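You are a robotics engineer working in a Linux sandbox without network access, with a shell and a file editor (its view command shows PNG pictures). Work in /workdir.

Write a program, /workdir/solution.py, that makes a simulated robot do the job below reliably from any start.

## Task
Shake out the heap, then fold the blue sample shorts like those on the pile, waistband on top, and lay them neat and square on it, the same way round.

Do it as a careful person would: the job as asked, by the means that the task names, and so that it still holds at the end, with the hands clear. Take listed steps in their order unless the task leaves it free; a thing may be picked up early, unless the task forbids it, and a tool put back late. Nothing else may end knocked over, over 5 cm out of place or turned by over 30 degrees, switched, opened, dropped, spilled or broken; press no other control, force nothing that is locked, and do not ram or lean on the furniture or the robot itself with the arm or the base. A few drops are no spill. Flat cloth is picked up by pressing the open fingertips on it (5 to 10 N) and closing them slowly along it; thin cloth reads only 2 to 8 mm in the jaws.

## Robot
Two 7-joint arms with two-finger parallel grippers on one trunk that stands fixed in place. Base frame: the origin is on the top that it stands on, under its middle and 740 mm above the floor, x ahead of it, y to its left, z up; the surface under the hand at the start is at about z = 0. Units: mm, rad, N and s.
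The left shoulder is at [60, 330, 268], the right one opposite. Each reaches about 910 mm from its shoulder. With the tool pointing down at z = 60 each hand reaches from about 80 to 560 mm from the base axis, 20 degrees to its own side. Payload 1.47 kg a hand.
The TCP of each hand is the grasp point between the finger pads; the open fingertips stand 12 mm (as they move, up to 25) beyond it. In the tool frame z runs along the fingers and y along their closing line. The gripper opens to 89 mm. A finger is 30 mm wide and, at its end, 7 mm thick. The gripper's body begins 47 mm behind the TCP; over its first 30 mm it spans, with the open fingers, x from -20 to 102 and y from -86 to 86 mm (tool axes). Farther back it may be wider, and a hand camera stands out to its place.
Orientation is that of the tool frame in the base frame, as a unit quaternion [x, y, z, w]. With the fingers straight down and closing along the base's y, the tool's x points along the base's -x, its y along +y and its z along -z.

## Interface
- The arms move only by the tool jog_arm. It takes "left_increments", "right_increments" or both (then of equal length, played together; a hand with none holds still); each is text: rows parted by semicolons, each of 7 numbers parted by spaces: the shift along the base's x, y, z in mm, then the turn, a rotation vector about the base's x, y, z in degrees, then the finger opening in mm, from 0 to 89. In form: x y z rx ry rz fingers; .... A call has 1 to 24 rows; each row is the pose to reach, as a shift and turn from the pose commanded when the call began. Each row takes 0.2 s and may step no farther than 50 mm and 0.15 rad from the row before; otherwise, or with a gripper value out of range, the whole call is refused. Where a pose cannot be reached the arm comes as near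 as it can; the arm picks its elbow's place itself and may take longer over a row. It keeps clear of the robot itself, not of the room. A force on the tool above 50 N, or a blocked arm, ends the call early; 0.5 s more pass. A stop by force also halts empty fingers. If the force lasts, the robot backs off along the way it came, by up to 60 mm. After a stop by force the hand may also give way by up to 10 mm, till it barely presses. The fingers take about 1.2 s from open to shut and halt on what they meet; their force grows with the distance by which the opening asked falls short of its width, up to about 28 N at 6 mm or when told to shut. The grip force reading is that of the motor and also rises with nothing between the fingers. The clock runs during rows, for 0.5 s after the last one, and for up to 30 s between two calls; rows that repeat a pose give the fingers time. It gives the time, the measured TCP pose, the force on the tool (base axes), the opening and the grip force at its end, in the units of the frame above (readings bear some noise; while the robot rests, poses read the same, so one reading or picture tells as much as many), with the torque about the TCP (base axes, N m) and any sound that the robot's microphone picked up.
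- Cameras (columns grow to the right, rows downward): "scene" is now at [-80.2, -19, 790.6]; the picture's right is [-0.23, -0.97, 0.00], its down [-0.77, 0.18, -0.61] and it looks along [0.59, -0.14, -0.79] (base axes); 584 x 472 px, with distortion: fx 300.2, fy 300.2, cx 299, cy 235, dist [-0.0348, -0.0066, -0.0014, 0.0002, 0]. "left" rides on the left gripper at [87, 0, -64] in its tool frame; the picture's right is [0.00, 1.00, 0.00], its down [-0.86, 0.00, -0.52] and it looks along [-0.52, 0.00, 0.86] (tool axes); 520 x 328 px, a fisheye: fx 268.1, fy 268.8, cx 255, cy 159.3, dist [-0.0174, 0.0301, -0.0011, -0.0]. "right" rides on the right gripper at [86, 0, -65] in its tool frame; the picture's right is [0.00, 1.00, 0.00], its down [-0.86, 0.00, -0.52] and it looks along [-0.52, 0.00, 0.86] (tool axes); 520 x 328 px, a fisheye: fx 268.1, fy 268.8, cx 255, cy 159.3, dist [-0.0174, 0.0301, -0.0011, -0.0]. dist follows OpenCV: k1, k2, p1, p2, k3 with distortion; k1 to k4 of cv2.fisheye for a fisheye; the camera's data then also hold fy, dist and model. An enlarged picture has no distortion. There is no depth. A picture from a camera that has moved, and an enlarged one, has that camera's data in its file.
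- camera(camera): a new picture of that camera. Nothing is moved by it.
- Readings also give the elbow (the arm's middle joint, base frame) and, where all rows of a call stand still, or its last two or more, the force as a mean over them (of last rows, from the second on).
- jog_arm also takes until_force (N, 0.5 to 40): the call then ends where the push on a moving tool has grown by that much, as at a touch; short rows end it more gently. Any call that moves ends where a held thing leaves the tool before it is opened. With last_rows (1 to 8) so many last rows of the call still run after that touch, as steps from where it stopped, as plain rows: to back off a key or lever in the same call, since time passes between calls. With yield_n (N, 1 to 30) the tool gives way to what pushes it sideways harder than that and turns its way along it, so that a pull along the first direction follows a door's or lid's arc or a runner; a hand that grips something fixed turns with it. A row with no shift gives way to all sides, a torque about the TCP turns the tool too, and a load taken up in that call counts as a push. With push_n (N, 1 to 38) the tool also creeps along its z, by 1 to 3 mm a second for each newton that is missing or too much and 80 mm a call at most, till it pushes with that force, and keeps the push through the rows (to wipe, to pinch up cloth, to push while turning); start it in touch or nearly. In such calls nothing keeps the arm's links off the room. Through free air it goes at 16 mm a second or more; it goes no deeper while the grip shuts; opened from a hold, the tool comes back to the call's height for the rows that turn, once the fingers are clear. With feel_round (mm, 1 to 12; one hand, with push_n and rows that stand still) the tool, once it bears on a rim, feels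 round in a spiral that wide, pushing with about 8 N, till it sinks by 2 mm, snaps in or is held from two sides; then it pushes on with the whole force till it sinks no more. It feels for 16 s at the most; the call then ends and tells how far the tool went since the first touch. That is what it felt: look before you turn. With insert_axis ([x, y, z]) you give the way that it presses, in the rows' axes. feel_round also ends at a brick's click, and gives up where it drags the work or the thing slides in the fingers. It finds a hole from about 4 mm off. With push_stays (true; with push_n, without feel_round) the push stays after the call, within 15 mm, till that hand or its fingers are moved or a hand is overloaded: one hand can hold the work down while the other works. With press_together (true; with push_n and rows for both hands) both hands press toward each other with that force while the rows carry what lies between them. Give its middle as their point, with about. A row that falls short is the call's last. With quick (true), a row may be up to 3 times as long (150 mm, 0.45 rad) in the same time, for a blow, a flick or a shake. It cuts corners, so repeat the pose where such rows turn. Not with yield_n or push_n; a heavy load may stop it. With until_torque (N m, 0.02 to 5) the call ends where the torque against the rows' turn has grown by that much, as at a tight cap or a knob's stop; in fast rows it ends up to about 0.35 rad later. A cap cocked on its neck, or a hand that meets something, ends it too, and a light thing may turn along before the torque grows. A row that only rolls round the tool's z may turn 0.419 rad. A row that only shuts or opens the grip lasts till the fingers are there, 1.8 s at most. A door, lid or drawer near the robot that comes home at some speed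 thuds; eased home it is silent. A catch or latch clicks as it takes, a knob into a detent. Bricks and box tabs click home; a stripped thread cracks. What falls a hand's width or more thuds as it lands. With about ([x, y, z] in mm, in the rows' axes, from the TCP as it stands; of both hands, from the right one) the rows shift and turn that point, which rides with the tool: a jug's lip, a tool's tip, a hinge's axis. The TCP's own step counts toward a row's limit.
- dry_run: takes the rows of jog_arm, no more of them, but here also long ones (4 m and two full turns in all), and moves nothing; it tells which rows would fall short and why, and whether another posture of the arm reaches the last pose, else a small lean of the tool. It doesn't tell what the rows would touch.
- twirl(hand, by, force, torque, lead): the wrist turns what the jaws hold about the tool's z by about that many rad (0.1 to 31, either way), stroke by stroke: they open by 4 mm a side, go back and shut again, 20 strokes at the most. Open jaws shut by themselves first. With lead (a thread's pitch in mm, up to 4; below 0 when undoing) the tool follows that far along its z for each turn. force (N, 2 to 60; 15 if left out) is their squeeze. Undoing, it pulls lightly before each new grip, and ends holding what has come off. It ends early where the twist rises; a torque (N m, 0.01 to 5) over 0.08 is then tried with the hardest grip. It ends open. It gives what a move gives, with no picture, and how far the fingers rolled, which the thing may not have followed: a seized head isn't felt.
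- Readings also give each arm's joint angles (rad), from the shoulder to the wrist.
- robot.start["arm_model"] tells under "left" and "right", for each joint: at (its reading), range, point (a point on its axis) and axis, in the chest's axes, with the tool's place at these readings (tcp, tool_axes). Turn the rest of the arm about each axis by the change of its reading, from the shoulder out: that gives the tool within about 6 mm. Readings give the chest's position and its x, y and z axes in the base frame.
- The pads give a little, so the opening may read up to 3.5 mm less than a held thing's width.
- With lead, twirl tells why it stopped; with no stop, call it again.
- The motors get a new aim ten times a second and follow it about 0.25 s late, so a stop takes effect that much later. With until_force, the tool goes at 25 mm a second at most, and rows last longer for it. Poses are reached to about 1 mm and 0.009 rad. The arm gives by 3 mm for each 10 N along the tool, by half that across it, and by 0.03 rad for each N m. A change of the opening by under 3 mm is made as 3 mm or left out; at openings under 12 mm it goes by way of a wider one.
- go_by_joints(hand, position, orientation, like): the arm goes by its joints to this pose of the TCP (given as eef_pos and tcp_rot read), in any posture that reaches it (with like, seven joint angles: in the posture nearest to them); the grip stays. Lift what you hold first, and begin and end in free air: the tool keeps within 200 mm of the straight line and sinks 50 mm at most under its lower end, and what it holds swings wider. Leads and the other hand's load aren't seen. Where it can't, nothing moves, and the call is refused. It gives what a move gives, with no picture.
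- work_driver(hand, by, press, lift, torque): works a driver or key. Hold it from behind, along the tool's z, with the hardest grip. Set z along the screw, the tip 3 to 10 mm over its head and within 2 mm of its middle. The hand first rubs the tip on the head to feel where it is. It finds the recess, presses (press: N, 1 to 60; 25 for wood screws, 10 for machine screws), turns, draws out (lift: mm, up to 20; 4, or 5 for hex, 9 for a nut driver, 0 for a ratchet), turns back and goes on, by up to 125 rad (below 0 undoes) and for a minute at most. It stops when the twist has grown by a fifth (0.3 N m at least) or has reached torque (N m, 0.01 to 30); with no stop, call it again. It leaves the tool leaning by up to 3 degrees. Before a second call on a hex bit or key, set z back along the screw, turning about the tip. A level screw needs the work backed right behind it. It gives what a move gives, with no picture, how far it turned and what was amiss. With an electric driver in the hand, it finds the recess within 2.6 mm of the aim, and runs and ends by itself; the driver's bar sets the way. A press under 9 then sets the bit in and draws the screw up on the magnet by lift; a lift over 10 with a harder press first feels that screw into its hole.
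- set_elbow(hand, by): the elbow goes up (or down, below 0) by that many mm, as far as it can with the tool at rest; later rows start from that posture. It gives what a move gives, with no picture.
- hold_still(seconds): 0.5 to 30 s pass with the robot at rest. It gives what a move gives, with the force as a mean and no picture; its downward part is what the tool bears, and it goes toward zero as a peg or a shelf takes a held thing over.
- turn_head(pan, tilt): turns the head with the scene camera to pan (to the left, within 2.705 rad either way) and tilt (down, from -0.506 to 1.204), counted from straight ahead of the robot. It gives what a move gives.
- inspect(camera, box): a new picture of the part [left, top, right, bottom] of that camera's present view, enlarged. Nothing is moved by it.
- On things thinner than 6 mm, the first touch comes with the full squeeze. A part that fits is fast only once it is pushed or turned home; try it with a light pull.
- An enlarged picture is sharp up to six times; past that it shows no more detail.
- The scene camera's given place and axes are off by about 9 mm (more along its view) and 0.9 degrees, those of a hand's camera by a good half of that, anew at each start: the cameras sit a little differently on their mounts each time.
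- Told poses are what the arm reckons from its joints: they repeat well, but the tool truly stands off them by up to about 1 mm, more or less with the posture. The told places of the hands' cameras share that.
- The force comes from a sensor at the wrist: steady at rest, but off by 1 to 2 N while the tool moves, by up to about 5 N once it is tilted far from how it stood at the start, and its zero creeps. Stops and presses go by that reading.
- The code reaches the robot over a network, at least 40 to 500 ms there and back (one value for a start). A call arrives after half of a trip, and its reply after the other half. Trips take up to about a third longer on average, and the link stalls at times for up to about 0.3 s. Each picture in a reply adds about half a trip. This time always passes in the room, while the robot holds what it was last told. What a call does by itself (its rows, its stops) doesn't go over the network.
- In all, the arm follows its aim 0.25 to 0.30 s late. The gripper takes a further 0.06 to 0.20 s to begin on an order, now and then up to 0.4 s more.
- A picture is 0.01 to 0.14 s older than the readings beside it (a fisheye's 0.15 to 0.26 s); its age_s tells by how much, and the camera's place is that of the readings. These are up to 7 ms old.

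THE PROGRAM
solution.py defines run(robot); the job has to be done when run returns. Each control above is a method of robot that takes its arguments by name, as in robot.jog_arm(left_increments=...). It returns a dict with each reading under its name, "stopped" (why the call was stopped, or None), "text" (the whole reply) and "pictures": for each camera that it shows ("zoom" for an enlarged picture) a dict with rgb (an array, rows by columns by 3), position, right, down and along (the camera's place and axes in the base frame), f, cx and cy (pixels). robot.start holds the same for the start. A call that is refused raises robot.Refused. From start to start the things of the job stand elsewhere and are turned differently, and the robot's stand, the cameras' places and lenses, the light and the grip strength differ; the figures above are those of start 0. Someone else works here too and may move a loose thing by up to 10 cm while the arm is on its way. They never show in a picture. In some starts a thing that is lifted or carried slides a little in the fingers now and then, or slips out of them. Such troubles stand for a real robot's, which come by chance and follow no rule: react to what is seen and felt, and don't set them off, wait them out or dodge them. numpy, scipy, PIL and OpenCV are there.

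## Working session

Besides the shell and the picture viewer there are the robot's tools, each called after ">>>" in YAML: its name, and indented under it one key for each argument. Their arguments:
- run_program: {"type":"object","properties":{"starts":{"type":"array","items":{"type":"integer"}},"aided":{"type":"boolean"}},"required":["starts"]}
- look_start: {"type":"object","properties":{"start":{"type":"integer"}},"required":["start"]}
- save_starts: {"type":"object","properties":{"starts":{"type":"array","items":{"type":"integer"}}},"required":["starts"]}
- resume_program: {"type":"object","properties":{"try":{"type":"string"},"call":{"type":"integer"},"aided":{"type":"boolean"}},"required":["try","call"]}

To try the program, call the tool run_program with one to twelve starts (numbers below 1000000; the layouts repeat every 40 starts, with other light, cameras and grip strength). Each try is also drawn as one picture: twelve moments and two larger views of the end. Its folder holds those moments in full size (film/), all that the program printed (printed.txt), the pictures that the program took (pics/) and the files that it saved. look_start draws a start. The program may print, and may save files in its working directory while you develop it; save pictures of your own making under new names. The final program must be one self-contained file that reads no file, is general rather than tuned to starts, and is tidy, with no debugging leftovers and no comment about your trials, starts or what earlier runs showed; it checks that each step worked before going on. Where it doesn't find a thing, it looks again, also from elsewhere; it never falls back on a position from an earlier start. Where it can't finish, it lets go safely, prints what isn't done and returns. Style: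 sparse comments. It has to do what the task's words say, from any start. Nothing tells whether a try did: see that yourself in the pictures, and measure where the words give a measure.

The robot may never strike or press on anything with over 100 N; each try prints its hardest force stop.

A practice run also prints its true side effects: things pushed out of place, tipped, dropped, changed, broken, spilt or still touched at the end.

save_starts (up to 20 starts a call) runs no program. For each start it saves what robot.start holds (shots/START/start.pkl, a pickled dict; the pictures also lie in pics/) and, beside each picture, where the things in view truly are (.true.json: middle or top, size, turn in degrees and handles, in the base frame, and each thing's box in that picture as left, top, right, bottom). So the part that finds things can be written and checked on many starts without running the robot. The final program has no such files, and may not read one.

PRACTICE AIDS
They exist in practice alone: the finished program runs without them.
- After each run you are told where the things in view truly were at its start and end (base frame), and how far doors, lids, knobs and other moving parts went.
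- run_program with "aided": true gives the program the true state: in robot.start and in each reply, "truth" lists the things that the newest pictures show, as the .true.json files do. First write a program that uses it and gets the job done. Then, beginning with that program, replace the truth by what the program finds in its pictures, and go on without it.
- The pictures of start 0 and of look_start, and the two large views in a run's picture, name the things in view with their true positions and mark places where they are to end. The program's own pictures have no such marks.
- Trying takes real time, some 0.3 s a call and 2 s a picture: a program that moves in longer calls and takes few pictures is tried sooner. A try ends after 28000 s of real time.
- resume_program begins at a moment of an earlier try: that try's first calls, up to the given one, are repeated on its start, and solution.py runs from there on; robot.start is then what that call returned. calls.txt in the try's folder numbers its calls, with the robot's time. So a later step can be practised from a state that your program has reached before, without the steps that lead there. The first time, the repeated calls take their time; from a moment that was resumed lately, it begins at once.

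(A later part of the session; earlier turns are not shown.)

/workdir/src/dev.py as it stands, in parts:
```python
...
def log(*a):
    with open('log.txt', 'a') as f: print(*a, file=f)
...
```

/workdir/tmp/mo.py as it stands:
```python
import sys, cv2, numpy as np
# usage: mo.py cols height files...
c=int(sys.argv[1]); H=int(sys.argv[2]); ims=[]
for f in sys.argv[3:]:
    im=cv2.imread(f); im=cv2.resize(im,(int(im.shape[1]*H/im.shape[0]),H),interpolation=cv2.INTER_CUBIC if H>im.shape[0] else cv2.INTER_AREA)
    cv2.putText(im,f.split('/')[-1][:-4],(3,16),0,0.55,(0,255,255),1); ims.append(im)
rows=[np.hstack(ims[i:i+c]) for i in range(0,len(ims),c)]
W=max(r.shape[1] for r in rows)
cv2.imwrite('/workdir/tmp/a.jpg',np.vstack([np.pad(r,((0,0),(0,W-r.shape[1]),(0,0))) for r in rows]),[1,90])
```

View /workdir/tmp/a.jpg

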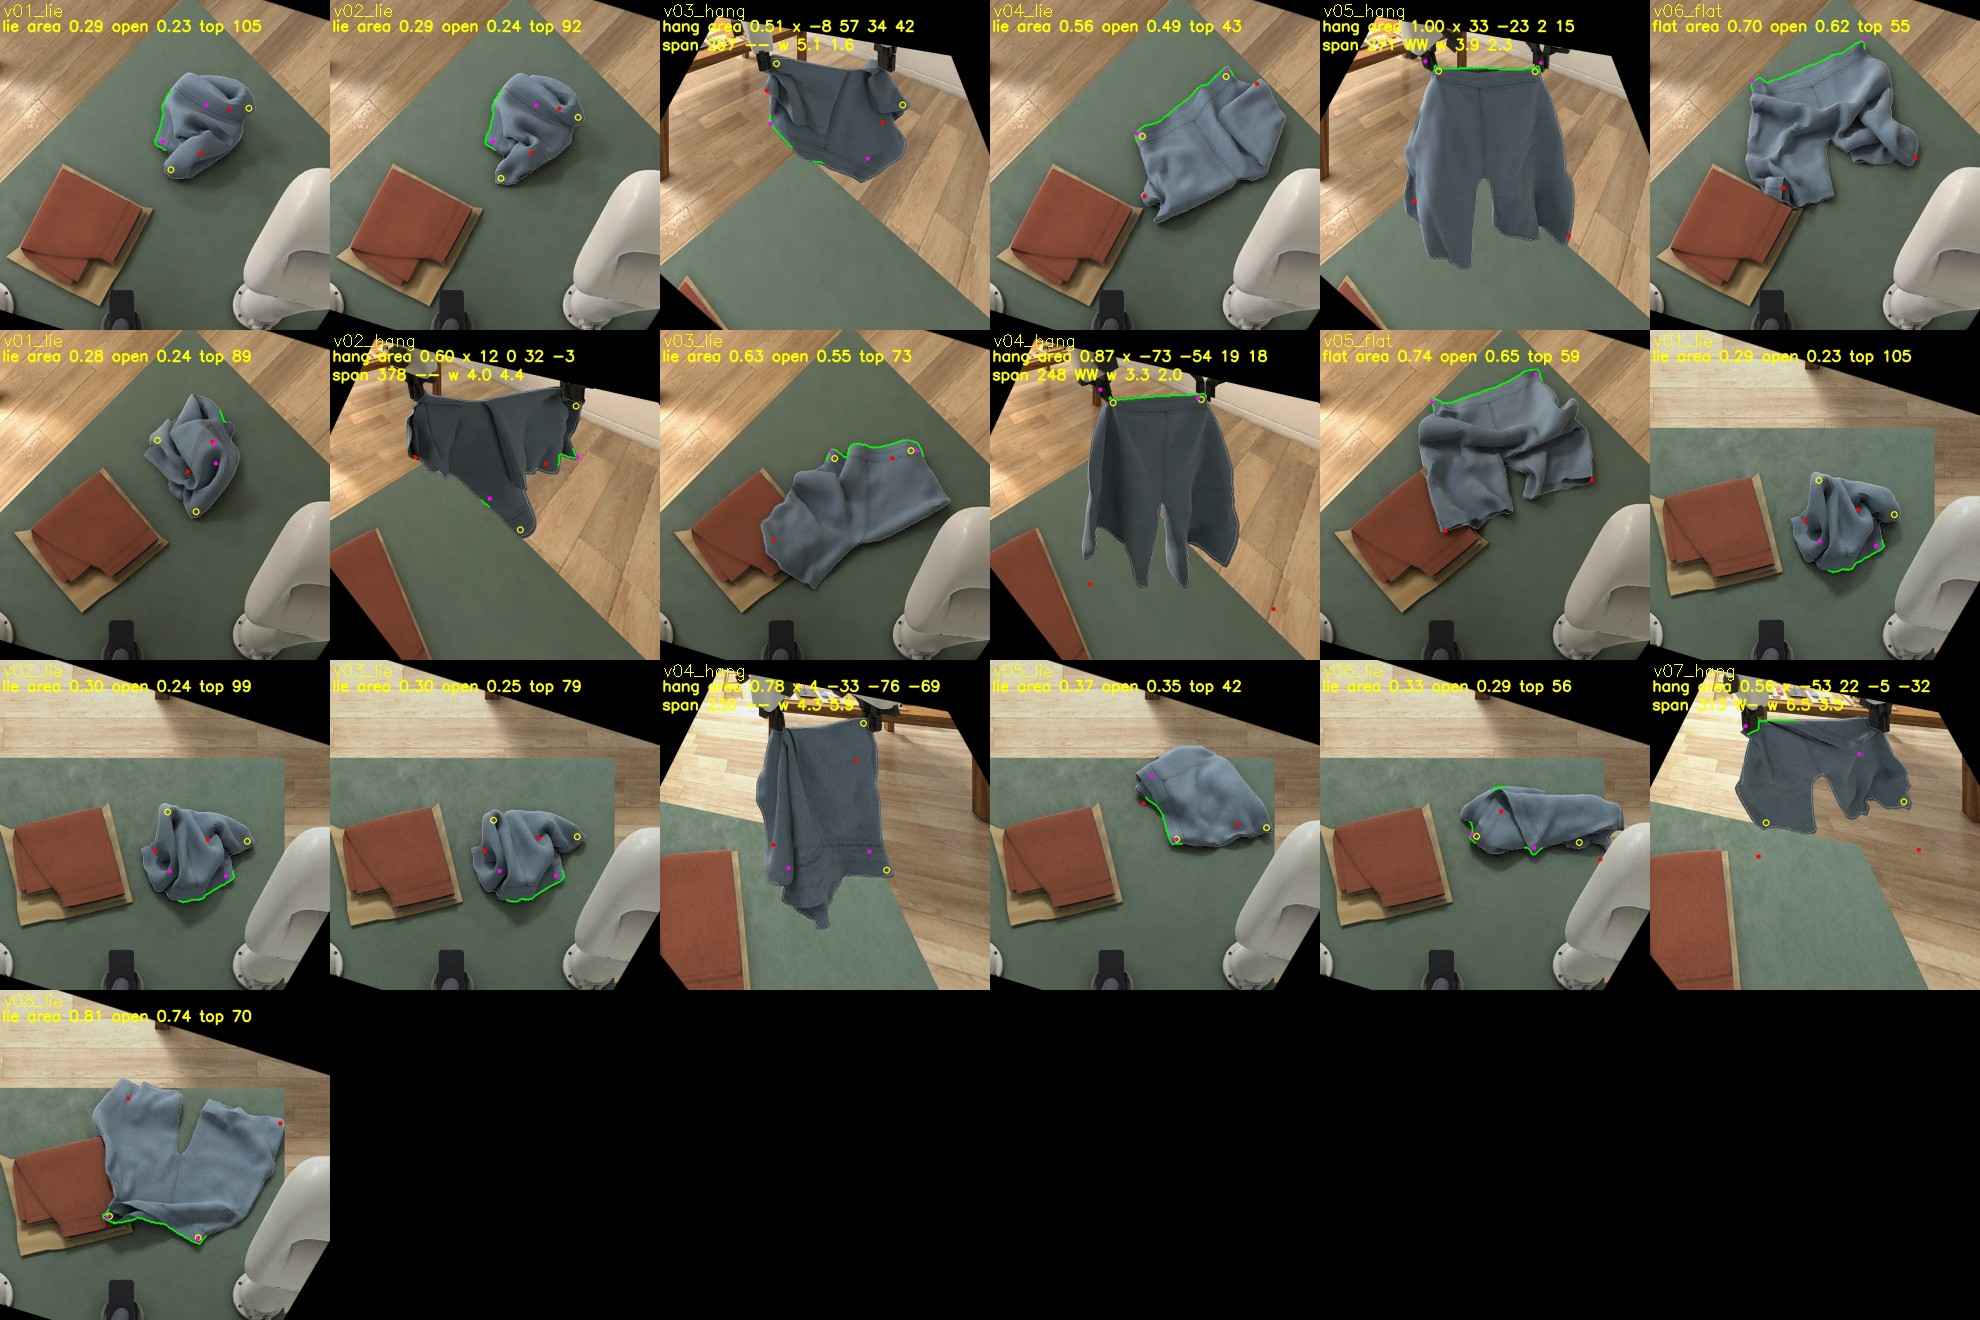

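```bash
cd /workdir; cat > tmp/rt.py <<'E'
import sys,re
# show the jog lines preceding each RETRY
for d in sys.argv[2:]:
    L=[l.rstrip() for l in open(d+'/log.txt') if not l.startswith('   truth')]
    print('==',d)
    for i,l in enumerate(L):
        if l.startswith('RETRY the cloth'):
            j=i-1
            while not L[j].startswith('take'): j-=1
            rows=[x for x in L[j:i] if x[:2] in('l ','r ')]
            out=[]
            for x in rows[4:]:
                m=re.match(r'(\w) t([\d.]+) \[(.*?)\] err \[(.*?)\] face (\S+) \[(.*?)\] F \[(.*?)\] w (\S+)',x)
                out.append('%s z%s w%s'%(m[1],m[3].split()[2],m[8]))
            m=[re.match(r'(\w) t([\d.]+) \[(.*?)\] err \[(.*?)\] face (\S+) \[(.*?)\] F \[(.*?)\] w (\S+)',x) for x in rows[4:6]]
            print('t',m[0][2],' | '.join('%s err[%s] lean[%s] F[%s]'%(k[1],' '.join(k[4].split()),' '.join(k[6].split()),' '.join(k[7].split())) for k in m),'::',', '.join(out))
E
python3 tmp/rt.py x runs/015_start{0,1,5,13,22,3,25}
```

```text
== runs/015_start0
t 29.1 l err[1. -2. -1.] lean[0. -1.] F[-1. 0. 8.] | r err[0. 0. -8.] lean[-0. 0.] F[-2. 0. 6.] :: l z30. w9.0, r z31. w0.0
== runs/015_start1
t 30.3 l err[5. 2. -3.] lean[28. 12.] F[-2. 3. 8.] | r err[2. 0. -1.] lean[0. 0.] F[-1. 0. 8.] :: l z32. w0.0, r z30. w7.9
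t 48.6 l err[3. -2. 1.] lean[19. 4.] F[-1. -0. 8.] | r err[4. 1. -1.] lean[1. 0.] F[2. -0. 8.] :: l z31. w7.9, r z30. w7.7, l z160. w5.5, r z160. w6.8, l z520. w5.5, r z520. w6.8, l z519. w0.0, r z520. w6.8
t 175.0 l err[0. -2. -3.] lean[0. -0.] F[0. -0. 7.] | r err[2. 1. -3.] lean[0. 1.] F[-0. 1. 7.] :: l z31. w7.3, r z30. w7.7, l z160. w6.8, r z160. w6.4, l z520. w6.4, r z520. w5.9, l z518. w0.0, r z526. w5.9
== runs/015_start5
t 112.5 l err[0. -2. -3.] lean[0. -0.] F[1. -1. 5.] | r err[1. 0. -2.] lean[0. -0.] F[-1. 1. 8.] :: l z30. w6.8, r z29. w7.8, l z160. w2.5, r z160. w6.5, l z520. w2.5, r z520. w6.5, l z519. w2.5, r z521. w0.0
t 136.6 l err[1. -2. -3.] lean[0. -0.] F[0. -0. 6.] | r err[3. 0. -3.] lean[0. -0.] F[-0. -1. 7.] :: l z29. w2.8, r z31. w7.8, l z160. w2.8, r z160. w6.5, l z520. w2.8, r z520. w5.9, l z520. w2.8, r z520. w0.0
t 162.1 l err[-2. -1. -14.] lean[0. 0.] F[-3. 2. 8.] | r err[2. 1. -2.] lean[0. 0.] F[0. 1. 8.] :: l z39. w0.0, r z29. w8.4
t 181.4 l err[2. -2. -1.] lean[0. -0.] F[1. -1. 7.] | r err[2. 2. -1.] lean[0. 0.] F[0. 1. 7.] :: l z31. w8.1, r z29. w8.4, l z160. w7.8, r z160. w8.4, l z520. w7.1, r z520. w8.1, l z519. w7.1, r z520. w0.0
== runs/015_start13
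t 31.8 l err[1. -2. 1.] lean[0. -0.] F[2. -0. 7.] | r err[1. 0. -2.] lean[0. 0.] F[-1. -0. 7.] :: l z31. w8.8, r z30. w7.5, l z160. w8.1, r z160. w7.2, l z520. w7.5, r z520. w6.8, l z522. w7.5, r z519. w0.0
t 85.4 l err[0. 0. -3.] lean[0. 0.] F[-0. -0. 7.] | r err[2. 0. -3.] lean[0. -0.] F[0. 2. 7.] :: l z32. w6.8, r z30. w6.4, l z160. w0.0, r z160. w2.9
t 136.2 l err[1. -2. -1.] lean[0. -0.] F[1. 0. 7.] | r err[1. -0. -5.] lean[0. 0.] F[-2. -0. 8.] :: l z29. w4.4, r z31. w4.4, l z160. w4.4, r z160. w4.0, l z520. w4.4, r z520. w4.0, l z520. w4.4, r z520. w0.0
== runs/015_start22
t 29.7 l err[0. 0. -6.] lean[0. 0.] F[-2. 2. 7.] | r err[1. 1. -0.] lean[0. 0.] F[-2. 0. 8.] :: l z31. w0.0, r z30. w10.5
t 43.9 l err[-1. 0. -5.] lean[0. -0.] F[-2. 2. 7.] | r err[2. 0. -2.] lean[0. -0.] F[0. 0. 7.] :: l z30. w0.0, r z30. w9.2
t 98.0 l err[-0. -3. -1.] lean[0. -1.] F[0. -2. 7.] | r err[2. 0. -3.] lean[1. -0.] F[0. 2. 7.] :: l z30. w8.1, r z30. w8.4, l z160. w6.5, r z160. w8.4, l z520. w5.9, r z520. w8.1, l z521. w0.0, r z518. w7.6
t 161.4 l err[2. -1. -4.] lean[0. -1.] F[0. 0. 7.] | r err[0. -0. -0.] lean[-22. -5.] F[-0. -0. 8.] :: l z68. w8.4, r z31. w7.3, l z160. w8.1, r z160. w5.9, l z520. w8.1, r z520. w5.7, l z521. w0.0, r z520. w5.1
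== runs/015_start3
t 38.5 l err[-0. -1. 1.] lean[0. -1.] F[-2. 0. 7.] | r err[1. 0. 1.] lean[-4. -16.] F[0. 0. 6.] :: l z32. w7.6, r z30. w6.4, l z160. w6.4, r z160. w5.2, l z520. w6.0, r z520. w4.8, l z521. w0.0, r z519. w3.6
t 107.1 l err[1. -2. -2.] lean[0. -0.] F[-0. -1. 7.] | r err[1. 0. -3.] lean[0. -0.] F[-1. 1. 6.] :: l z30. w8.0, r z30. w6.8, l z160. w6.0, r z160. w4.4, l z520. w0.0, r z520. w4.4
t 131.4 l err[1. -2. -2.] lean[0. -0.] F[-1. 0. 7.] | r err[1. 0. -3.] lean[-3. -1.] F[-1. -0. 7.] :: l z31. w7.6, r z31. w6.4, l z160. w6.0, r z160. w4.8, l z520. w6.0, r z520. w4.4, l z521. w0.0, r z519. w4.4
== runs/015_start25
t 172.1 l err[0. -1. -3.] lean[0. -0.] F[-1. -0. 6.] | r err[2. 1. -1.] lean[8. -7.] F[1. 1. 7.] :: l z30. w8.4, r z30. w7.6, l z160. w4.4, r z160. w0.0
t 189.8 l err[1. -1. -3.] lean[-0. -0.] F[-1. 0. 8.] | r err[3. 3. -5.] lean[1. 1.] F[1. 2. 8.] :: l z30. w5.7, r z36. w0.0
t 210.1 l err[2. -2. -3.] lean[1. -0.] F[-1. -1. 8.] | r err[1. 1. -9.] lean[0. -0.] F[-2. -1. 8.] :: l z30. w8.0, r z36. w0.0
```

```bash
cd /workdir; grep -v "^   truth" runs/015_start5/log.txt | sed -n '20,75p' | cut -c1-230
```

```text
l t35.1 [518. -58. 520.] err [0. 0. 0.] face -94 [ 19. -16.] F [ 0.  0. -2.] w 2.8 g 28.1 q 0.4 0.2 0.4 1.1 -0.1 1.4 -0.9 el-580 141s
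r t35.1 [ 552. -252.  520.] err [-0. -0.  0.] face -93 [10.  2.] F [ 0. -0. -0.] w 5.9 g 3.7 q 0.2 0.1 0.0 1.1 0.0 1.8 1.8 el-160 141s
l t40.2 [487. 121. 520.] err [ 13. -81.   0.] face -95 [ 19. -17.] F [ 1. -3. -1.] w 2.8 g 27.7 q 0.2 -0.1 0.3 1.4 0.1 1.3 -1.1 el-558 170s
r t40.2 [ 583. -431.  521.] err [-13.  80.  -0.] face -92 [12.  2.] F [-0.  4. -1.] w 5.9 g 4.0 q 0.0 0.1 -0.1 1.1 0.1 1.7 1.6 el-150 170s
    ["stopped in row 12 (left hand): the force on the tool changed by as much as was asked; the commanded pose now lies on the row's line, as far along as the tool got"]
l t41.4 [501.  36. 520.] err [1. 1. 1.] face -95 [13. -8.] F [ 1. -2. -1.] w 2.8 g 27.9 q 0.3 0.2 0.4 1.1 -0.1 1.7 -1.0 el-583 177s
r t41.4 [ 569. -346.  520.] err [-1. -0. -0.] face -93 [11. -1.] F [-0.  2. -0.] w 5.9 g 3.7 q 0.0 0.2 -0.1 1.0 0.0 1.8 1.6 el-158 177s
l t46.6 [502.  37. 521.] err [ 1. -0. -1.] face -95 [13. -8.] F [ 0. -2. -1.] w 2.8 g 27.3 q 0.3 0.2 0.4 1.1 -0.1 1.7 -1.0 el-584 208s
r t46.6 [ 568. -346.  520.] err [-0. -0.  0.] face -93 [11. -1.] F [-0.  3. -1.] w 5.9 g 3.7 q 0.0 0.2 -0.1 1.0 0.0 1.8 1.6 el-157 208s
hang span 388 area 73128.0 -W 2.8 5.9
arrange 10 ({' [385. -20.   0.] 0.0
l t50.1 [709. 174. 344.] err [-1. -1. -0.] face -104 [13. -3.] F [-0. -2. -1.] w 2.8 g 28.0 q 0.1 0.5 0.3 1.1 -0.1 1.3 -1.5 el-669 230s
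r t50.1 [ 709. -214.  344.] err [ 0.  1. -1.] face -103 [12.  2.] F [-0.  3. -1.] w 5.9 g 3.2 q 0.2 0.5 -0.0 1.1 0.0 1.4 2.0 el-245 230s
l t52.5 [385. 174.  61.] err [ 8. -1.  8.] face -104 [ 1. -0.] F [ 5. -2. 10.] w 2.8 g 27.7 q 0.1 -0.1 0.4 2.6 0.0 0.5 -1.4 el-562 245s
r t52.5 [ 385. -214.   30.] err [-0.  0.  2.] face -103 [-8. -3.] F [0. 4. 2.] w 5.9 g 4.0 q 0.3 0.1 0.0 2.6 -0.0 0.6 2.1 el-159 245s
l t54.9 [393. 173.  69.] err [ 2. -0.  2.] face -104 [ 2. -1.] F [0. 0. 0.] w 50.5 g 0.1 q 0.1 -0.1 0.4 2.6 0.0 0.5 -1.4 el-561 260s
r t54.9 [ 385. -214.   32.] err [0. 0. 0.] face -103 [-8. -3.] F [-0. -0.  0.] w 49.9 g 0.1 q 0.3 0.1 0.0 2.6 -0.0 0.6 2.1 el-159 260s
l t57.9 [450. 420. 380.] err [ -9.   3. -10.] face 13 [-0. -2.] F [-0.  0. -0.] w 88.7 g 0.1 q -0.4 -0.3 0.1 1.9 0.1 1.5 -0.1 el-524 268s
r t57.9 [ 640. -440.  380.] err [-0. -2. -2.] face -11 [ 3. -1.] F [-0.  0.  0.] w 88.7 g 0.1 q -0.1 0.4 -0.1 1.1 0.0 1.6 -0.0 el-183 268s
take area 82688.0 cost 10.02773214772013 11.742503665897972 best 10.02773214772013
l t61.5 [677. -16.  70.] err [-0. -0. -1.] face 13 [6. 1.] F [0. 0. 0.] w 44.0 g 0.2 q 0.3 1.0 0.4 1.1 -0.5 1.1 1.0 el-659 274s
r t61.5 [ 379. -188.   70.] err [-0.  0.  1.] face 64 [-13. -11.] F [-0. -0.  0.] w 43.7 g 0.1 q 0.2 0.1 0.3 2.4 -0.1 0.9 -0.6 el-159 274s
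l t62.8 [677. -16.  30.] err [ 0. -1.  1.] face 14 [6. 2.] F [0. 0. 0.] w 44.0 g 0.0 q 0.3 1.1 0.4 1.1 -0.5 1.0 1.0 el-660 278s
r t62.8 [ 379. -188.   30.] err [ 0.  0. -0.] face 64 [-3. -7.] F [-0.  0.  0.] w 43.7 g 0.2 q 0.2 0.1 0.2 2.6 -0.2 0.6 -0.5 el-159 278s
l t72.6 [677. -16.  31.] err [ 2.  1. -3.] face 14 [6. 2.] F [-0.  1.  6.] w 5.9 g 5.0 q 0.3 1.1 0.4 1.0 -0.5 1.0 1.0 el-659 346s
r t72.6 [ 379. -188.   30.] err [ 0.  0. -3.] face 64 [-3. -7.] F [-3.  1.  9.] w 7.1 g 5.1 q 0.2 0.1 0.2 2.6 -0.2 0.6 -0.5 el-161 346s
arrange 8 Non [ 550. -140.    0.] 10.0
l t75.0 [680. -15. 160.] err [-2. -1. -5.] face 14 [8. 0.] F [-0.  1. -0.] w 3.1 g 28.0 q 0.3 0.9 0.4 1.1 -0.4 1.2 0.9 el-650 362s
r t75.0 [ 379. -187.  160.] err [-1. -1. -3.] face 64 [-24. -16.] F [ 0. -0. -1.] w 6.8 g 3.9 q 0.2 0.1 0.3 2.1 -0.1 1.4 -0.6 el-160 362s
l t77.2 [520.  30. 520.] err [-0.  0.  1.] face 84 [ 15. -10.] F [ 0.  0. -1.] w 3.1 g 28.1 q 0.3 0.2 0.3 1.1 -0.1 1.6 2.1 el-584 374s
r t77.2 [ 580. -310.  520.] err [0. 0. 0.] face 134 [13.  1.] F [ 0.  0. -1.] w 6.8 g 3.2 q -0.1 0.2 0.2 1.1 -0.0 1.7 -2.3 el-156 374s
l t79.2 [501. 136. 521.] err [ 15. -81.  -1.] face 84 [ 15. -10.] F [ 0. -1. -1.] w 3.1 g 27.3 q 0.3 0.1 0.3 1.2 -0.0 1.6 2.0 el-580 383s
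r t79.2 [ 599. -415.  520.] err [-15.  83.  -0.] face 134 [14.  1.] F [ 0.  2. -1.] w 6.8 g 4.2 q -0.1 0.1 0.1 1.1 -0.0 1.7 -2.3 el-151 383s
    ["stopped in row 4 (right hand): the force on the tool changed by as much as was asked; the commanded pose now lies on the row's line, as far along as the tool got"]
l t80.1 [517.  50. 520.] err [-0.  0.  0.] face 84 [14. -9.] F [ 0. -0. -1.] w 3.1 g 28.3 q 0.3 0.1 0.3 1.1 -0.1 1.6 2.0 el-583 388s
r t80.1 [ 583. -330.  520.] err [ 0. -0.  0.] face 134 [14. -0.] F [ 0.  1. -1.] w 6.8 g 3.6 q -0.1 0.1 0.1 1.1 -0.0 1.7 -2.3 el-152 388s
l t84.7 [516.  50. 520.] err [ 0. -0. -0.] face 84 [14. -9.] F [ 0.  0. -1.] w 3.1 g 27.9 q 0.3 0.1 0.3 1.1 -0.1 1.6 2.0 el-583 409s
r t84.7 [ 584. -330.  520.] err [ 0.  0. -0.] face 134 [14. -0.] F [ 0.  1. -1.] w 6.8 g 3.9 q -0.1 0.2 0.2 1.1 -0.0 1.7 -2.3 el-152 409s
hang span 385 area 129764.0 HW 3.1 6.8
arrange 47 ({' [550.  -5.   0.] 10.0
l t88.9 [152. 120. 530.] err [102. -20.  -2.] face 84 [ 4. -3.] F [-0.  0. -0.] w 3.1 g 27.9 q 0.3 -0.5 0.3 1.6 0.2 1.9 2.1 el-498 434s
r t88.9 [ 219. -259.  530.] err [115.  -4.  -2.] face 136 [-12.   2.] F [-0.  0. -1.] w 6.8 g 3.4 q -0.1 -0.2 0.2 1.4 0.1 2.2 -2.2 el-83 434s
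    ['the right forearm leant on something, up to 105 N', 'stopped in row 7 (right hand): the arm was blocked (forearm on something outside); the commanded pose is now the measured one']
l t92.1 [517. 184.  30.] err [-0. -0.  0.] face 81 [ 0. -0.] F [ 0. -0.  1.] w 3.1 g 27.8 q 0.1 0.4 0.2 2.2 -0.1 0.6 1.8 el-639 452s
r t92.1 [ 583. -194.   30.] err [-0.  1. -0.] face 133 [-0.  0.] F [0. 1. 0.] w 6.5 g 3.7 q 0.0 0.5 0.2 1.9 -0.2 0.7 -2.0 el-237 452s
l t93.8 [516. 184.  30.] err [0. 0. 0.] face 81 [ 0. -0.] F [0. 0. 0.] w 49.6 g 0.0 q 0.1 0.4 0.2 2.2 -0.1 0.6 1.8 el-639 459s
r t93.8 [ 583. -194.   30.] err [ 0. -1. -0.] face 133 [-0.  0.] F [0. 0. 0.] w 49.6 g 0.0 q 0.0 0.5 0.2 1.9 -0.2 0.7 -2.0 el-237 459s
l t96.8 [450. 420. 380.] err [-0.  1. -1.] face 13 [ 0. -0.] F [0. 0. 0.] w 88.7 g 0.1 q -0.0 -0.3 -0.2 1.9 -0.0 1.5 0.0 el-542 465s
r t96.8 [ 640. -440.  380.] err [-0.  0.  1.] face -10 [ 3. -0.] F [ 0.  0. -0.] w 88.3 g 0.1 q -0.1 0.4 -0.1 1.1 0.1 1.6 -0.0 el-188 465s
take area 103576.0 cost 27.145906629082518 27.296514971967696 best 27.145906629082518
l t100.6 [230. -83.  70.] err [ 0. -1.  0.] face -41 [0. 0.] F [0. 0. 0.] w 44.3 g 0.1 q 0.6 0.2 0.6 2.3 -0.2 0.7 0.6 el-548 472s
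r t100.6 [ 504. -256.   70.] err [2. 1. 0.] face -78 [ 0. -0.] F [ 0.  0. -0.] w 43.7 g 0.1 q 0.2 0.2 -0.1 2.3 0.0 0.6 1.5 el-178 472s
l t102.7 [230. -83.  30.] err [ 1. -0.  0.] face -41 [-0. -0.] F [0. 0. 0.] w 44.3 g 0.1 q 0.6 0.3 0.5 2.3 -0.3 0.6 0.7 el-551 479s
r t102.7 [ 504. -256.   30.] err [-1. -1. -1.] face -78 [ 0. -0.] F [0. 0. 1.] w 43.7 g 0.0 q 0.2 0.3 -0.1 2.3 0.0 0.5 1.5 el-200 479s
l t112.5 [231. -83.  30.] err [ 0. -2. -3.] face -41 [ 0. -0.] F [ 1. -1.  5.] w 6.8 g 4.3 q 0.6 0.3 0.5 2.3 -0.3 0.5 0.7 el-550 545s
r t112.5 [ 502. -257.   29.] err [ 1.  0. -2.] face -78 [ 0. -0.] F [-1.  1.  8.] w 7.8 g 5.9 q 0.2 0.3 -0.1 2.3 0.0 0.5 1.5 el-201 545s
```

```bash
cd /workdir; python3 tmp/mo.py 6 320 runs/015_start5/v*.jpg runs/015_start25/v*.jpg
```

```text
(no output)
```

View /workdir/tmp/a.jpg

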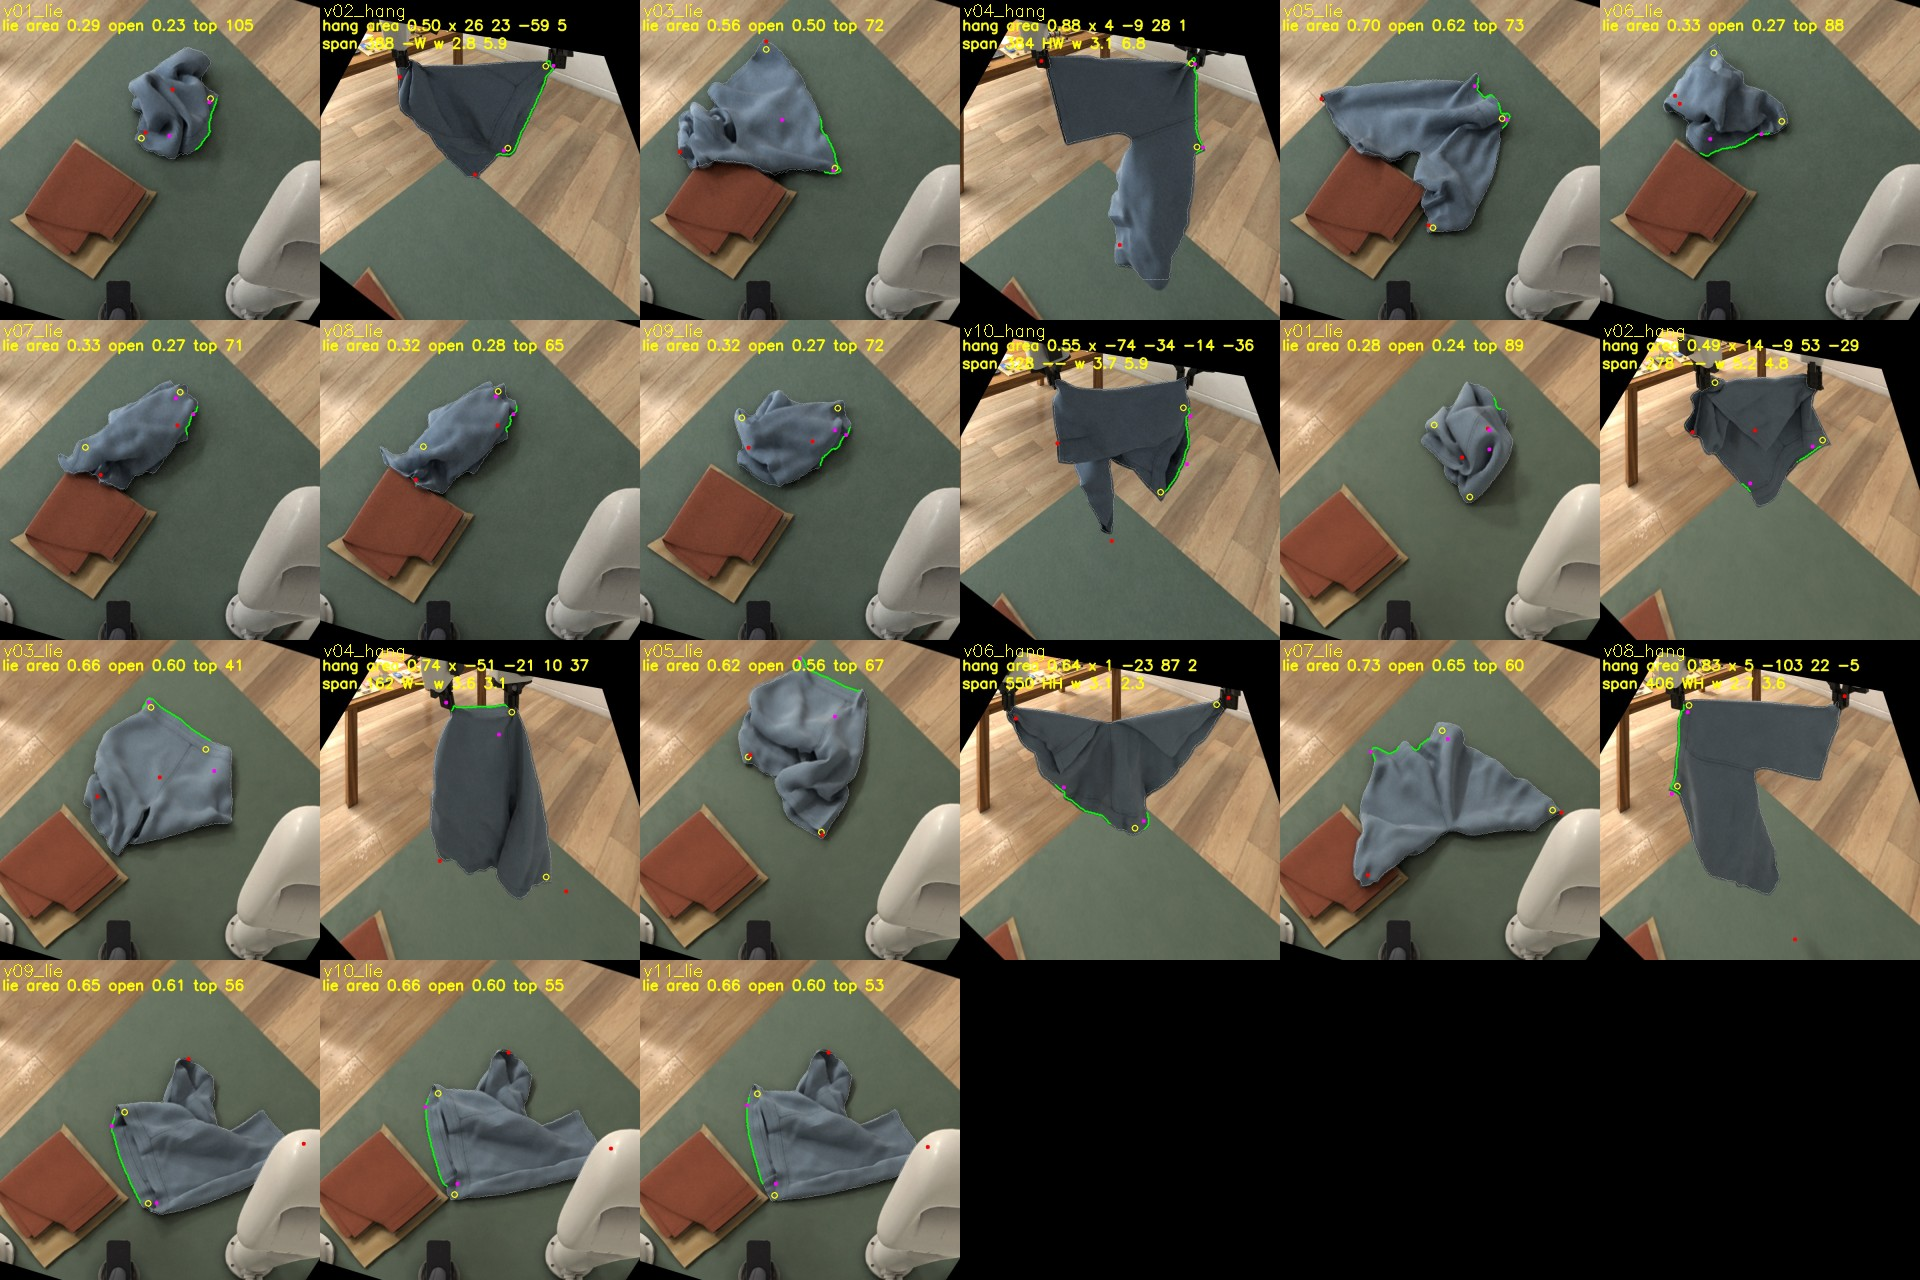

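```bash
cd /workdir; cat > tmp/wg.py <<'E'
import sys,re,glob,collections
D=collections.defaultdict(list)
for f in glob.glob('runs/01[345]_*/log.txt'):
    for x in open(f):
        m=re.match(r'(\w) t([\d.]+) \[(.*?)\] .* w (\S+) g (\S+)',x)
        if m and float(m[4])<14 and float(m[3].split()[2])>100: D[round(float(m[4])*2)/2].append(float(m[5]))
import numpy as np
for k in sorted(D): v=np.array(D[k]); print(k,len(v),np.percentile(v,[0,25,50,75,100]).round(1))
E
python3 tmp/wg.py; grep -h -o "leant on something[^']*" runs/015*/log.txt; grep -c "out of reach" runs/015*/log.txt; grep -v "^   truth" runs/015_start5/log.txt | sed -n '76,84p' | cut -c1-260;  grep -v "^   truth" runs/015_start3/log.txt | grep -B4 -A1 "RETRY the cloth" | cut -c1-260
```

```text
0.0 14 [ 1.4 13.6 17.4 18.6 22.6]
1.5 6 [27.5 27.7 27.8 27.9 28.2]
2.0 20 [ 5.   9.3  9.6 19.7 28.1]
2.5 48 [ 5.8 16.4 22.4 26.6 28.4]
3.0 87 [ 6.6 26.9 27.7 28.  28.8]
3.5 77 [ 0.  20.4 26.8 27.9 28.4]
4.0 36 [ 3.4 20.4 27.  27.8 28.4]
4.5 62 [15.5 19.8 25.1 27.7 28.2]
5.0 62 [ 2.3 17.1 19.5 20.2 28.1]
5.5 50 [ 2.2 16.7 18.2 21.6 28. ]
6.0 47 [ 2.6  4.  14.5 18.2 22.2]
6.5 44 [ 2.9  5.6 17.2 18.9 23.8]
7.0 48 [ 2.8  7.6 18.4 20.5 24.6]
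7.5 38 [ 3.6 15.4 18.1 21.4 26.6]
8.0 9 [ 4.   8.7  9.4 22.7 26.6]
8.5 3 [ 4.9  7.1  9.3 15.9 22.5]
9.0 5 [22.  22.1 22.3 22.4 22.7]
9.5 3 [23.7 23.8 23.8 24.1 24.4]
10.0 1 [23.6 23.6 23.6 23.6 23.6]
leant on something, up to 134 N
leant on something, up to 38 N
leant on something, up to 105 N
runs/015_start0/log.txt:0
runs/015_start1/log.txt:0
runs/015_start13/log.txt:0
runs/015_start22/log.txt:0
runs/015_start25/log.txt:0
runs/015_start3/log.txt:0
runs/015_start39/log.txt:0
runs/015_start5/log.txt:0
arrange 8 Non [ 550. -140.    0.] 10.0
l t114.1 [231. -84. 160.] err [-1.  2. -4.] face -41 [ 0. -0.] F [0. 0. 0.] w 2.5 g 27.7 q 0.5 0.0 0.7 2.2 -0.0 0.9 0.5 el-535 560s
r t114.1 [ 503. -256.  160.] err [-1. -0. -4.] face -78 [-9. -2.] F [-0.  0. -1.] w 6.5 g 3.5 q 0.2 0.1 -0.1 2.1 0.0 1.1 1.5 el-163 560s
l t116.1 [522.  18. 520.] err [ 1.  1. -0.] face -89 [ 16. -10.] F [ 0.  0. -0.] w 2.5 g 28.4 q 0.3 0.2 0.3 1.1 -0.1 1.6 -0.9 el-585 571s
r t116.1 [ 578. -298.  520.] err [ 0. -0.  1.] face -125 [14.  1.] F [-0.  0. -1.] w 6.5 g 2.9 q 0.2 0.1 -0.2 1.1 0.0 1.7 2.2 el-160 571s
l t118.9 [503. 136. 519.] err [ 12. -75.   1.] face -89 [ 16. -11.] F [-0.  2. -1.] w 2.5 g 28.2 q 0.2 0.1 0.3 1.2 -0.0 1.5 -1.0 el-574 584s
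r t118.9 [ 598. -416.  521.] err [-13.  75.  -1.] face -125 [14.  1.] F [0. 0. 0.] w 0.0 g 15.6 q 0.1 0.2 -0.2 1.0 0.1 1.7 2.1 el-161 584s
    ["stopped in row 6 (left hand): the force on the tool changed by as much as was asked; the commanded pose now lies on the row's line, as far along as the tool got"]
RETRY the cloth is not in the fingers
r t42.5 [ 372. -282.  520.] err [-0.  0. -0.] face 71 [-0. -0.] F [ 0. -0. -1.] w 4.8 g 3.0 q 0.2 -0.3 -0.0 1.5 -0.0 2.0 -1.1 el-214 147s
l t48.8 [307.  91. 521.] err [  8. -45.  -1.] face -30 [ 6. -9.] F [-0.  0.  0.] w 0.0 g 12.5 q 0.2 -0.3 0.4 1.5 0.2 1.7 0.2 el-205 184s
r t48.8 [ 403. -461.  519.] err [-8. 45. -0.] face 71 [-0. -0.] F [ 0.  0. -0.] w 3.6 g 0.0 q 0.1 -0.2 -0.3 1.4 -0.1 2.0 -1.4 el-240 184s
    ['stopped in row 15 (left hand): the held thing left the tool; the commanded pose is now the measured one']
RETRY the cloth is not in the fingers
l t50.8 [315.  45. 520.] err [ 0. -0. -0.] face -30 [ 6. -9.] F [0. 0. 0.] w 50.0 g 0.1 q 0.2 -0.3 0.4 1.5 0.2 1.7 0.2 el-205 194s
--
r t109.0 [ 526. -310.  160.] err [-2. -0. -4.] face -25 [ 0. -0.] F [-1.  2. -1.] w 4.4 g 24.8 q 0.2 0.1 -0.1 2.2 0.0 0.9 0.5 el-331 478s
l t110.6 [333. -62. 520.] err [  27.   -4. -109.] face -135 [ 3. -4.] F [ 0.  0. -1.] w 0.0 g 19.0 q 0.5 0.0 0.4 1.5 -0.0 1.5 -1.4 el-297 488s
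r t110.6 [ 377. -308.  520.] err [  43.   -1. -107.] face -35 [-0.  0.] F [-0.  0. -2.] w 4.4 g 24.7 q 0.2 -0.4 -0.1 1.9 -0.0 1.6 0.7 el-208 488s
    ['stopped in row 4 (left hand): the held thing left the tool; the commanded pose is now the measured one']
RETRY the cloth is not in the fingers
l t112.5 [360. -65. 411.] err [-0. -0.  0.] face -135 [ 3. -4.] F [0. 0. 0.] w 50.0 g 0.1 q 0.5 0.0 0.4 1.5 -0.0 1.5 -1.4 el-297 497s
--
r t135.4 [ 373. -288.  520.] err [-0.  0. -0.] face 30 [-0. -0.] F [-0.  0. -1.] w 4.4 g 24.5 q 0.2 -0.3 -0.1 1.5 -0.0 2.0 -0.4 el-217 612s
l t141.5 [307.  91. 521.] err [  7. -42.   0.] face -79 [ 6. -9.] F [ 0.  0. -0.] w 0.0 g 18.2 q 0.4 -0.3 0.3 1.5 0.2 1.7 -0.7 el-208 643s
r t141.5 [ 403. -461.  519.] err [-7. 42.  1.] face 30 [ 0. -0.] F [ 0. -1. -1.] w 4.4 g 24.7 q 0.1 -0.2 -0.3 1.4 -0.1 2.0 -0.7 el-238 643s
    ['stopped in row 14 (left hand): the held thing left the tool; the commanded pose is now the measured one']
RETRY the cloth is not in the fingers
l t143.5 [314.  49. 521.] err [ 0.  0. -0.] face -79 [ 6. -9.] F [ 0.  0. -0.] w 50.0 g 0.1 q 0.4 -0.3 0.3 1.5 0.2 1.7 -0.7 el-208 661s
```

```bash
cd /workdir; cat > tmp/wg.py <<'E'
import sys,re,glob,collections
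for f in sorted(glob.glob('runs/01[45]_*/log.txt')):
    D=collections.defaultdict(set)
    for x in open(f):
        m=re.match(r'(\w) t([\d.]+) \[(.*?)\] .* w (\S+) g (\S+)',x)
        if m and 0.5<float(m[4])<14 and float(m[3].split()[2])>300: D[m[1]].add((round(float(m[4])),round(float(m[5])/3)*3))
    print(f[5:-8],{k:' '.join('%d:%d'%p for p in sorted(v)) for k,v in sorted(D.items())})
E
python3 tmp/wg.py; grep -v "^   truth" runs/015_start1/log.txt | grep -B4 -A1 "leant" | cut -c1-260; grep -n "def pinch" -A22 runs/014_start0/solution.py
```

```text
014_start0 {'l': '2:27 4:18 4:21 6:18 6:21', 'r': '3:27 4:27'}
014_start1 {'l': '4:27 5:18 6:21 8:18 8:27', 'r': '4:27 5:18 5:27'}
014_start13 {'l': '6:12 6:21 7:21 7:24', 'r': '4:27 8:18 10:24'}
014_start22 {'l': '6:18 7:18 7:21', 'r': '3:27 6:15'}
014_start25 {'l': '2:6 3:6 4:18 4:21 5:18 5:21', 'r': '4:21 5:18 5:21'}
014_start3 {'l': '2:9 4:24', 'r': '4:24'}
014_start39 {'l': '5:18 6:18 6:21 7:12 7:15 7:18 7:21 8:15', 'r': '4:27 5:18 6:18'}
014_start5 {'l': '3:27 3:30 4:21 6:18 6:21', 'r': '3:6 3:9 6:18 7:18 8:24'}
015_start0 {'l': '4:27 5:18 6:18 6:21', 'r': '2:27 3:6 4:6'}
015_start1 {'l': '4:18 5:18 5:27 6:3 9:21 9:24', 'r': '3:27 4:27 6:3 6:6 7:21'}
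015_start13 {'l': '2:27 4:27 6:6 6:9 8:9', 'r': '2:24 2:27 3:12 3:27 4:3 4:18 7:6'}
015_start22 {'l': '4:27 6:3 6:6 8:9', 'r': '4:27 5:3 6:3 6:18 8:9'}
015_start25 {'l': '3:15 3:18 4:18 4:21 5:12 5:15 6:15', 'r': '2:21 3:18 3:21 4:21 5:18 5:21'}
015_start3 {'l': '2:24 2:27 6:3', 'r': '4:0 4:24 5:3 5:15 5:18'}
015_start39 {'l': '3:21 4:27 7:3', 'r': '2:18 2:21 4:27'}
015_start5 {'l': '2:27 3:27 4:27 7:9', 'r': '6:3 6:6 7:3 7:9 8:3'}
hang span 476 area 84792.0 HW 4.8 6.4
arrange 11 ({' [610. -95.   0.] -10.0
l t213.9 [293. 202. 384.] err [ 53. -20.  42.] face -30 [ 0. -0.] F [ 0. -3. -1.] w 4.8 g 27.7 q 0.6 -0.5 -0.1 1.9 -0.0 1.7 -0.0 el-548 1077s
r t213.9 [ 210. -266.  384.] err [106. -15.  38.] face 54 [-30.  -1.] F [-1.  3. -0.] w 5.9 g 4.6 q 0.0 -0.2 0.1 1.7 0.1 2.2 -0.8 el-83 1077s
    ['the right forearm leant on something, up to 134 N', 'stopped in row 7 (right hand): the arm was blocked (forearm on something outside); the commanded pose is now the measured one']
l t216.5 [651. 139.  30.] err [ 0. -2.  3.] face -37 [ 0. -0.] F [-0. -3.  1.] w 4.8 g 27.9 q 0.4 0.7 -0.1 1.6 0.1 0.8 -0.4 el-654 1087s
r t216.5 [ 569. -329.   30.] err [1. 2. 2.] face 48 [-0.  0.] F [0. 4. 3.] w 6.4 g 5.4 q -0.0 0.4 0.0 2.1 -0.0 0.6 -0.8 el-214 1087s
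    ['the right forearm leant on something, up to 38 N']
l t219.0 [651. 137.  33.] err [-0.  2. -3.] face -37 [0. 0.] F [0. 0. 0.] w 50.4 g 0.1 q 0.4 0.7 -0.1 1.6 0.1 0.8 -0.4 el-654 1096s
510:    def pinch(self, spots, opening=55, floor=0.):
511-        """Presses each hand's fingertips on its spot (position, heading of the ridge) and closes them."""
512-        routes = {}
513-        for hand, (p, ridge) in spots.items():
514-            face = bearing(hand, p) + wrap(ridge - bearing(hand, p), 180)
515-            lean = self.fit_lean(hand, at(p, floor + 34), along=face)
516-            routes[hand] = [(at(p, floor + z), face, lean, opening) for z in (150, 70, 34)]
517-        self.move({hand: route[:2] for hand, route in routes.items()}, step=120, hold=1)
518-        if not self.move({hand: route[2:] for hand, route in routes.items()}, step=20):
519-            raise Retry('a hand did not get to the cloth')
520-        widths = [opening] * 4 + list(np.linspace(opening, 0, 7)[1:]) + [0, 0]
521-        self.jog({h: [(self.position(h), self.rotation(h), w) for w in widths] for h in spots}, push_n=7)
522-        self.check_hold(spots)
523-
524-    def check_hold(self, hands):
525-        if any(self.width(hand) < 0.6 for hand in hands):
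526-            raise Retry('the cloth is not in the fingers')
527-
528-    def carry(self, routes, **options):
529-        done = self.move(routes, **options)
530-        self.check_hold(routes)
531-        return done
532-
```

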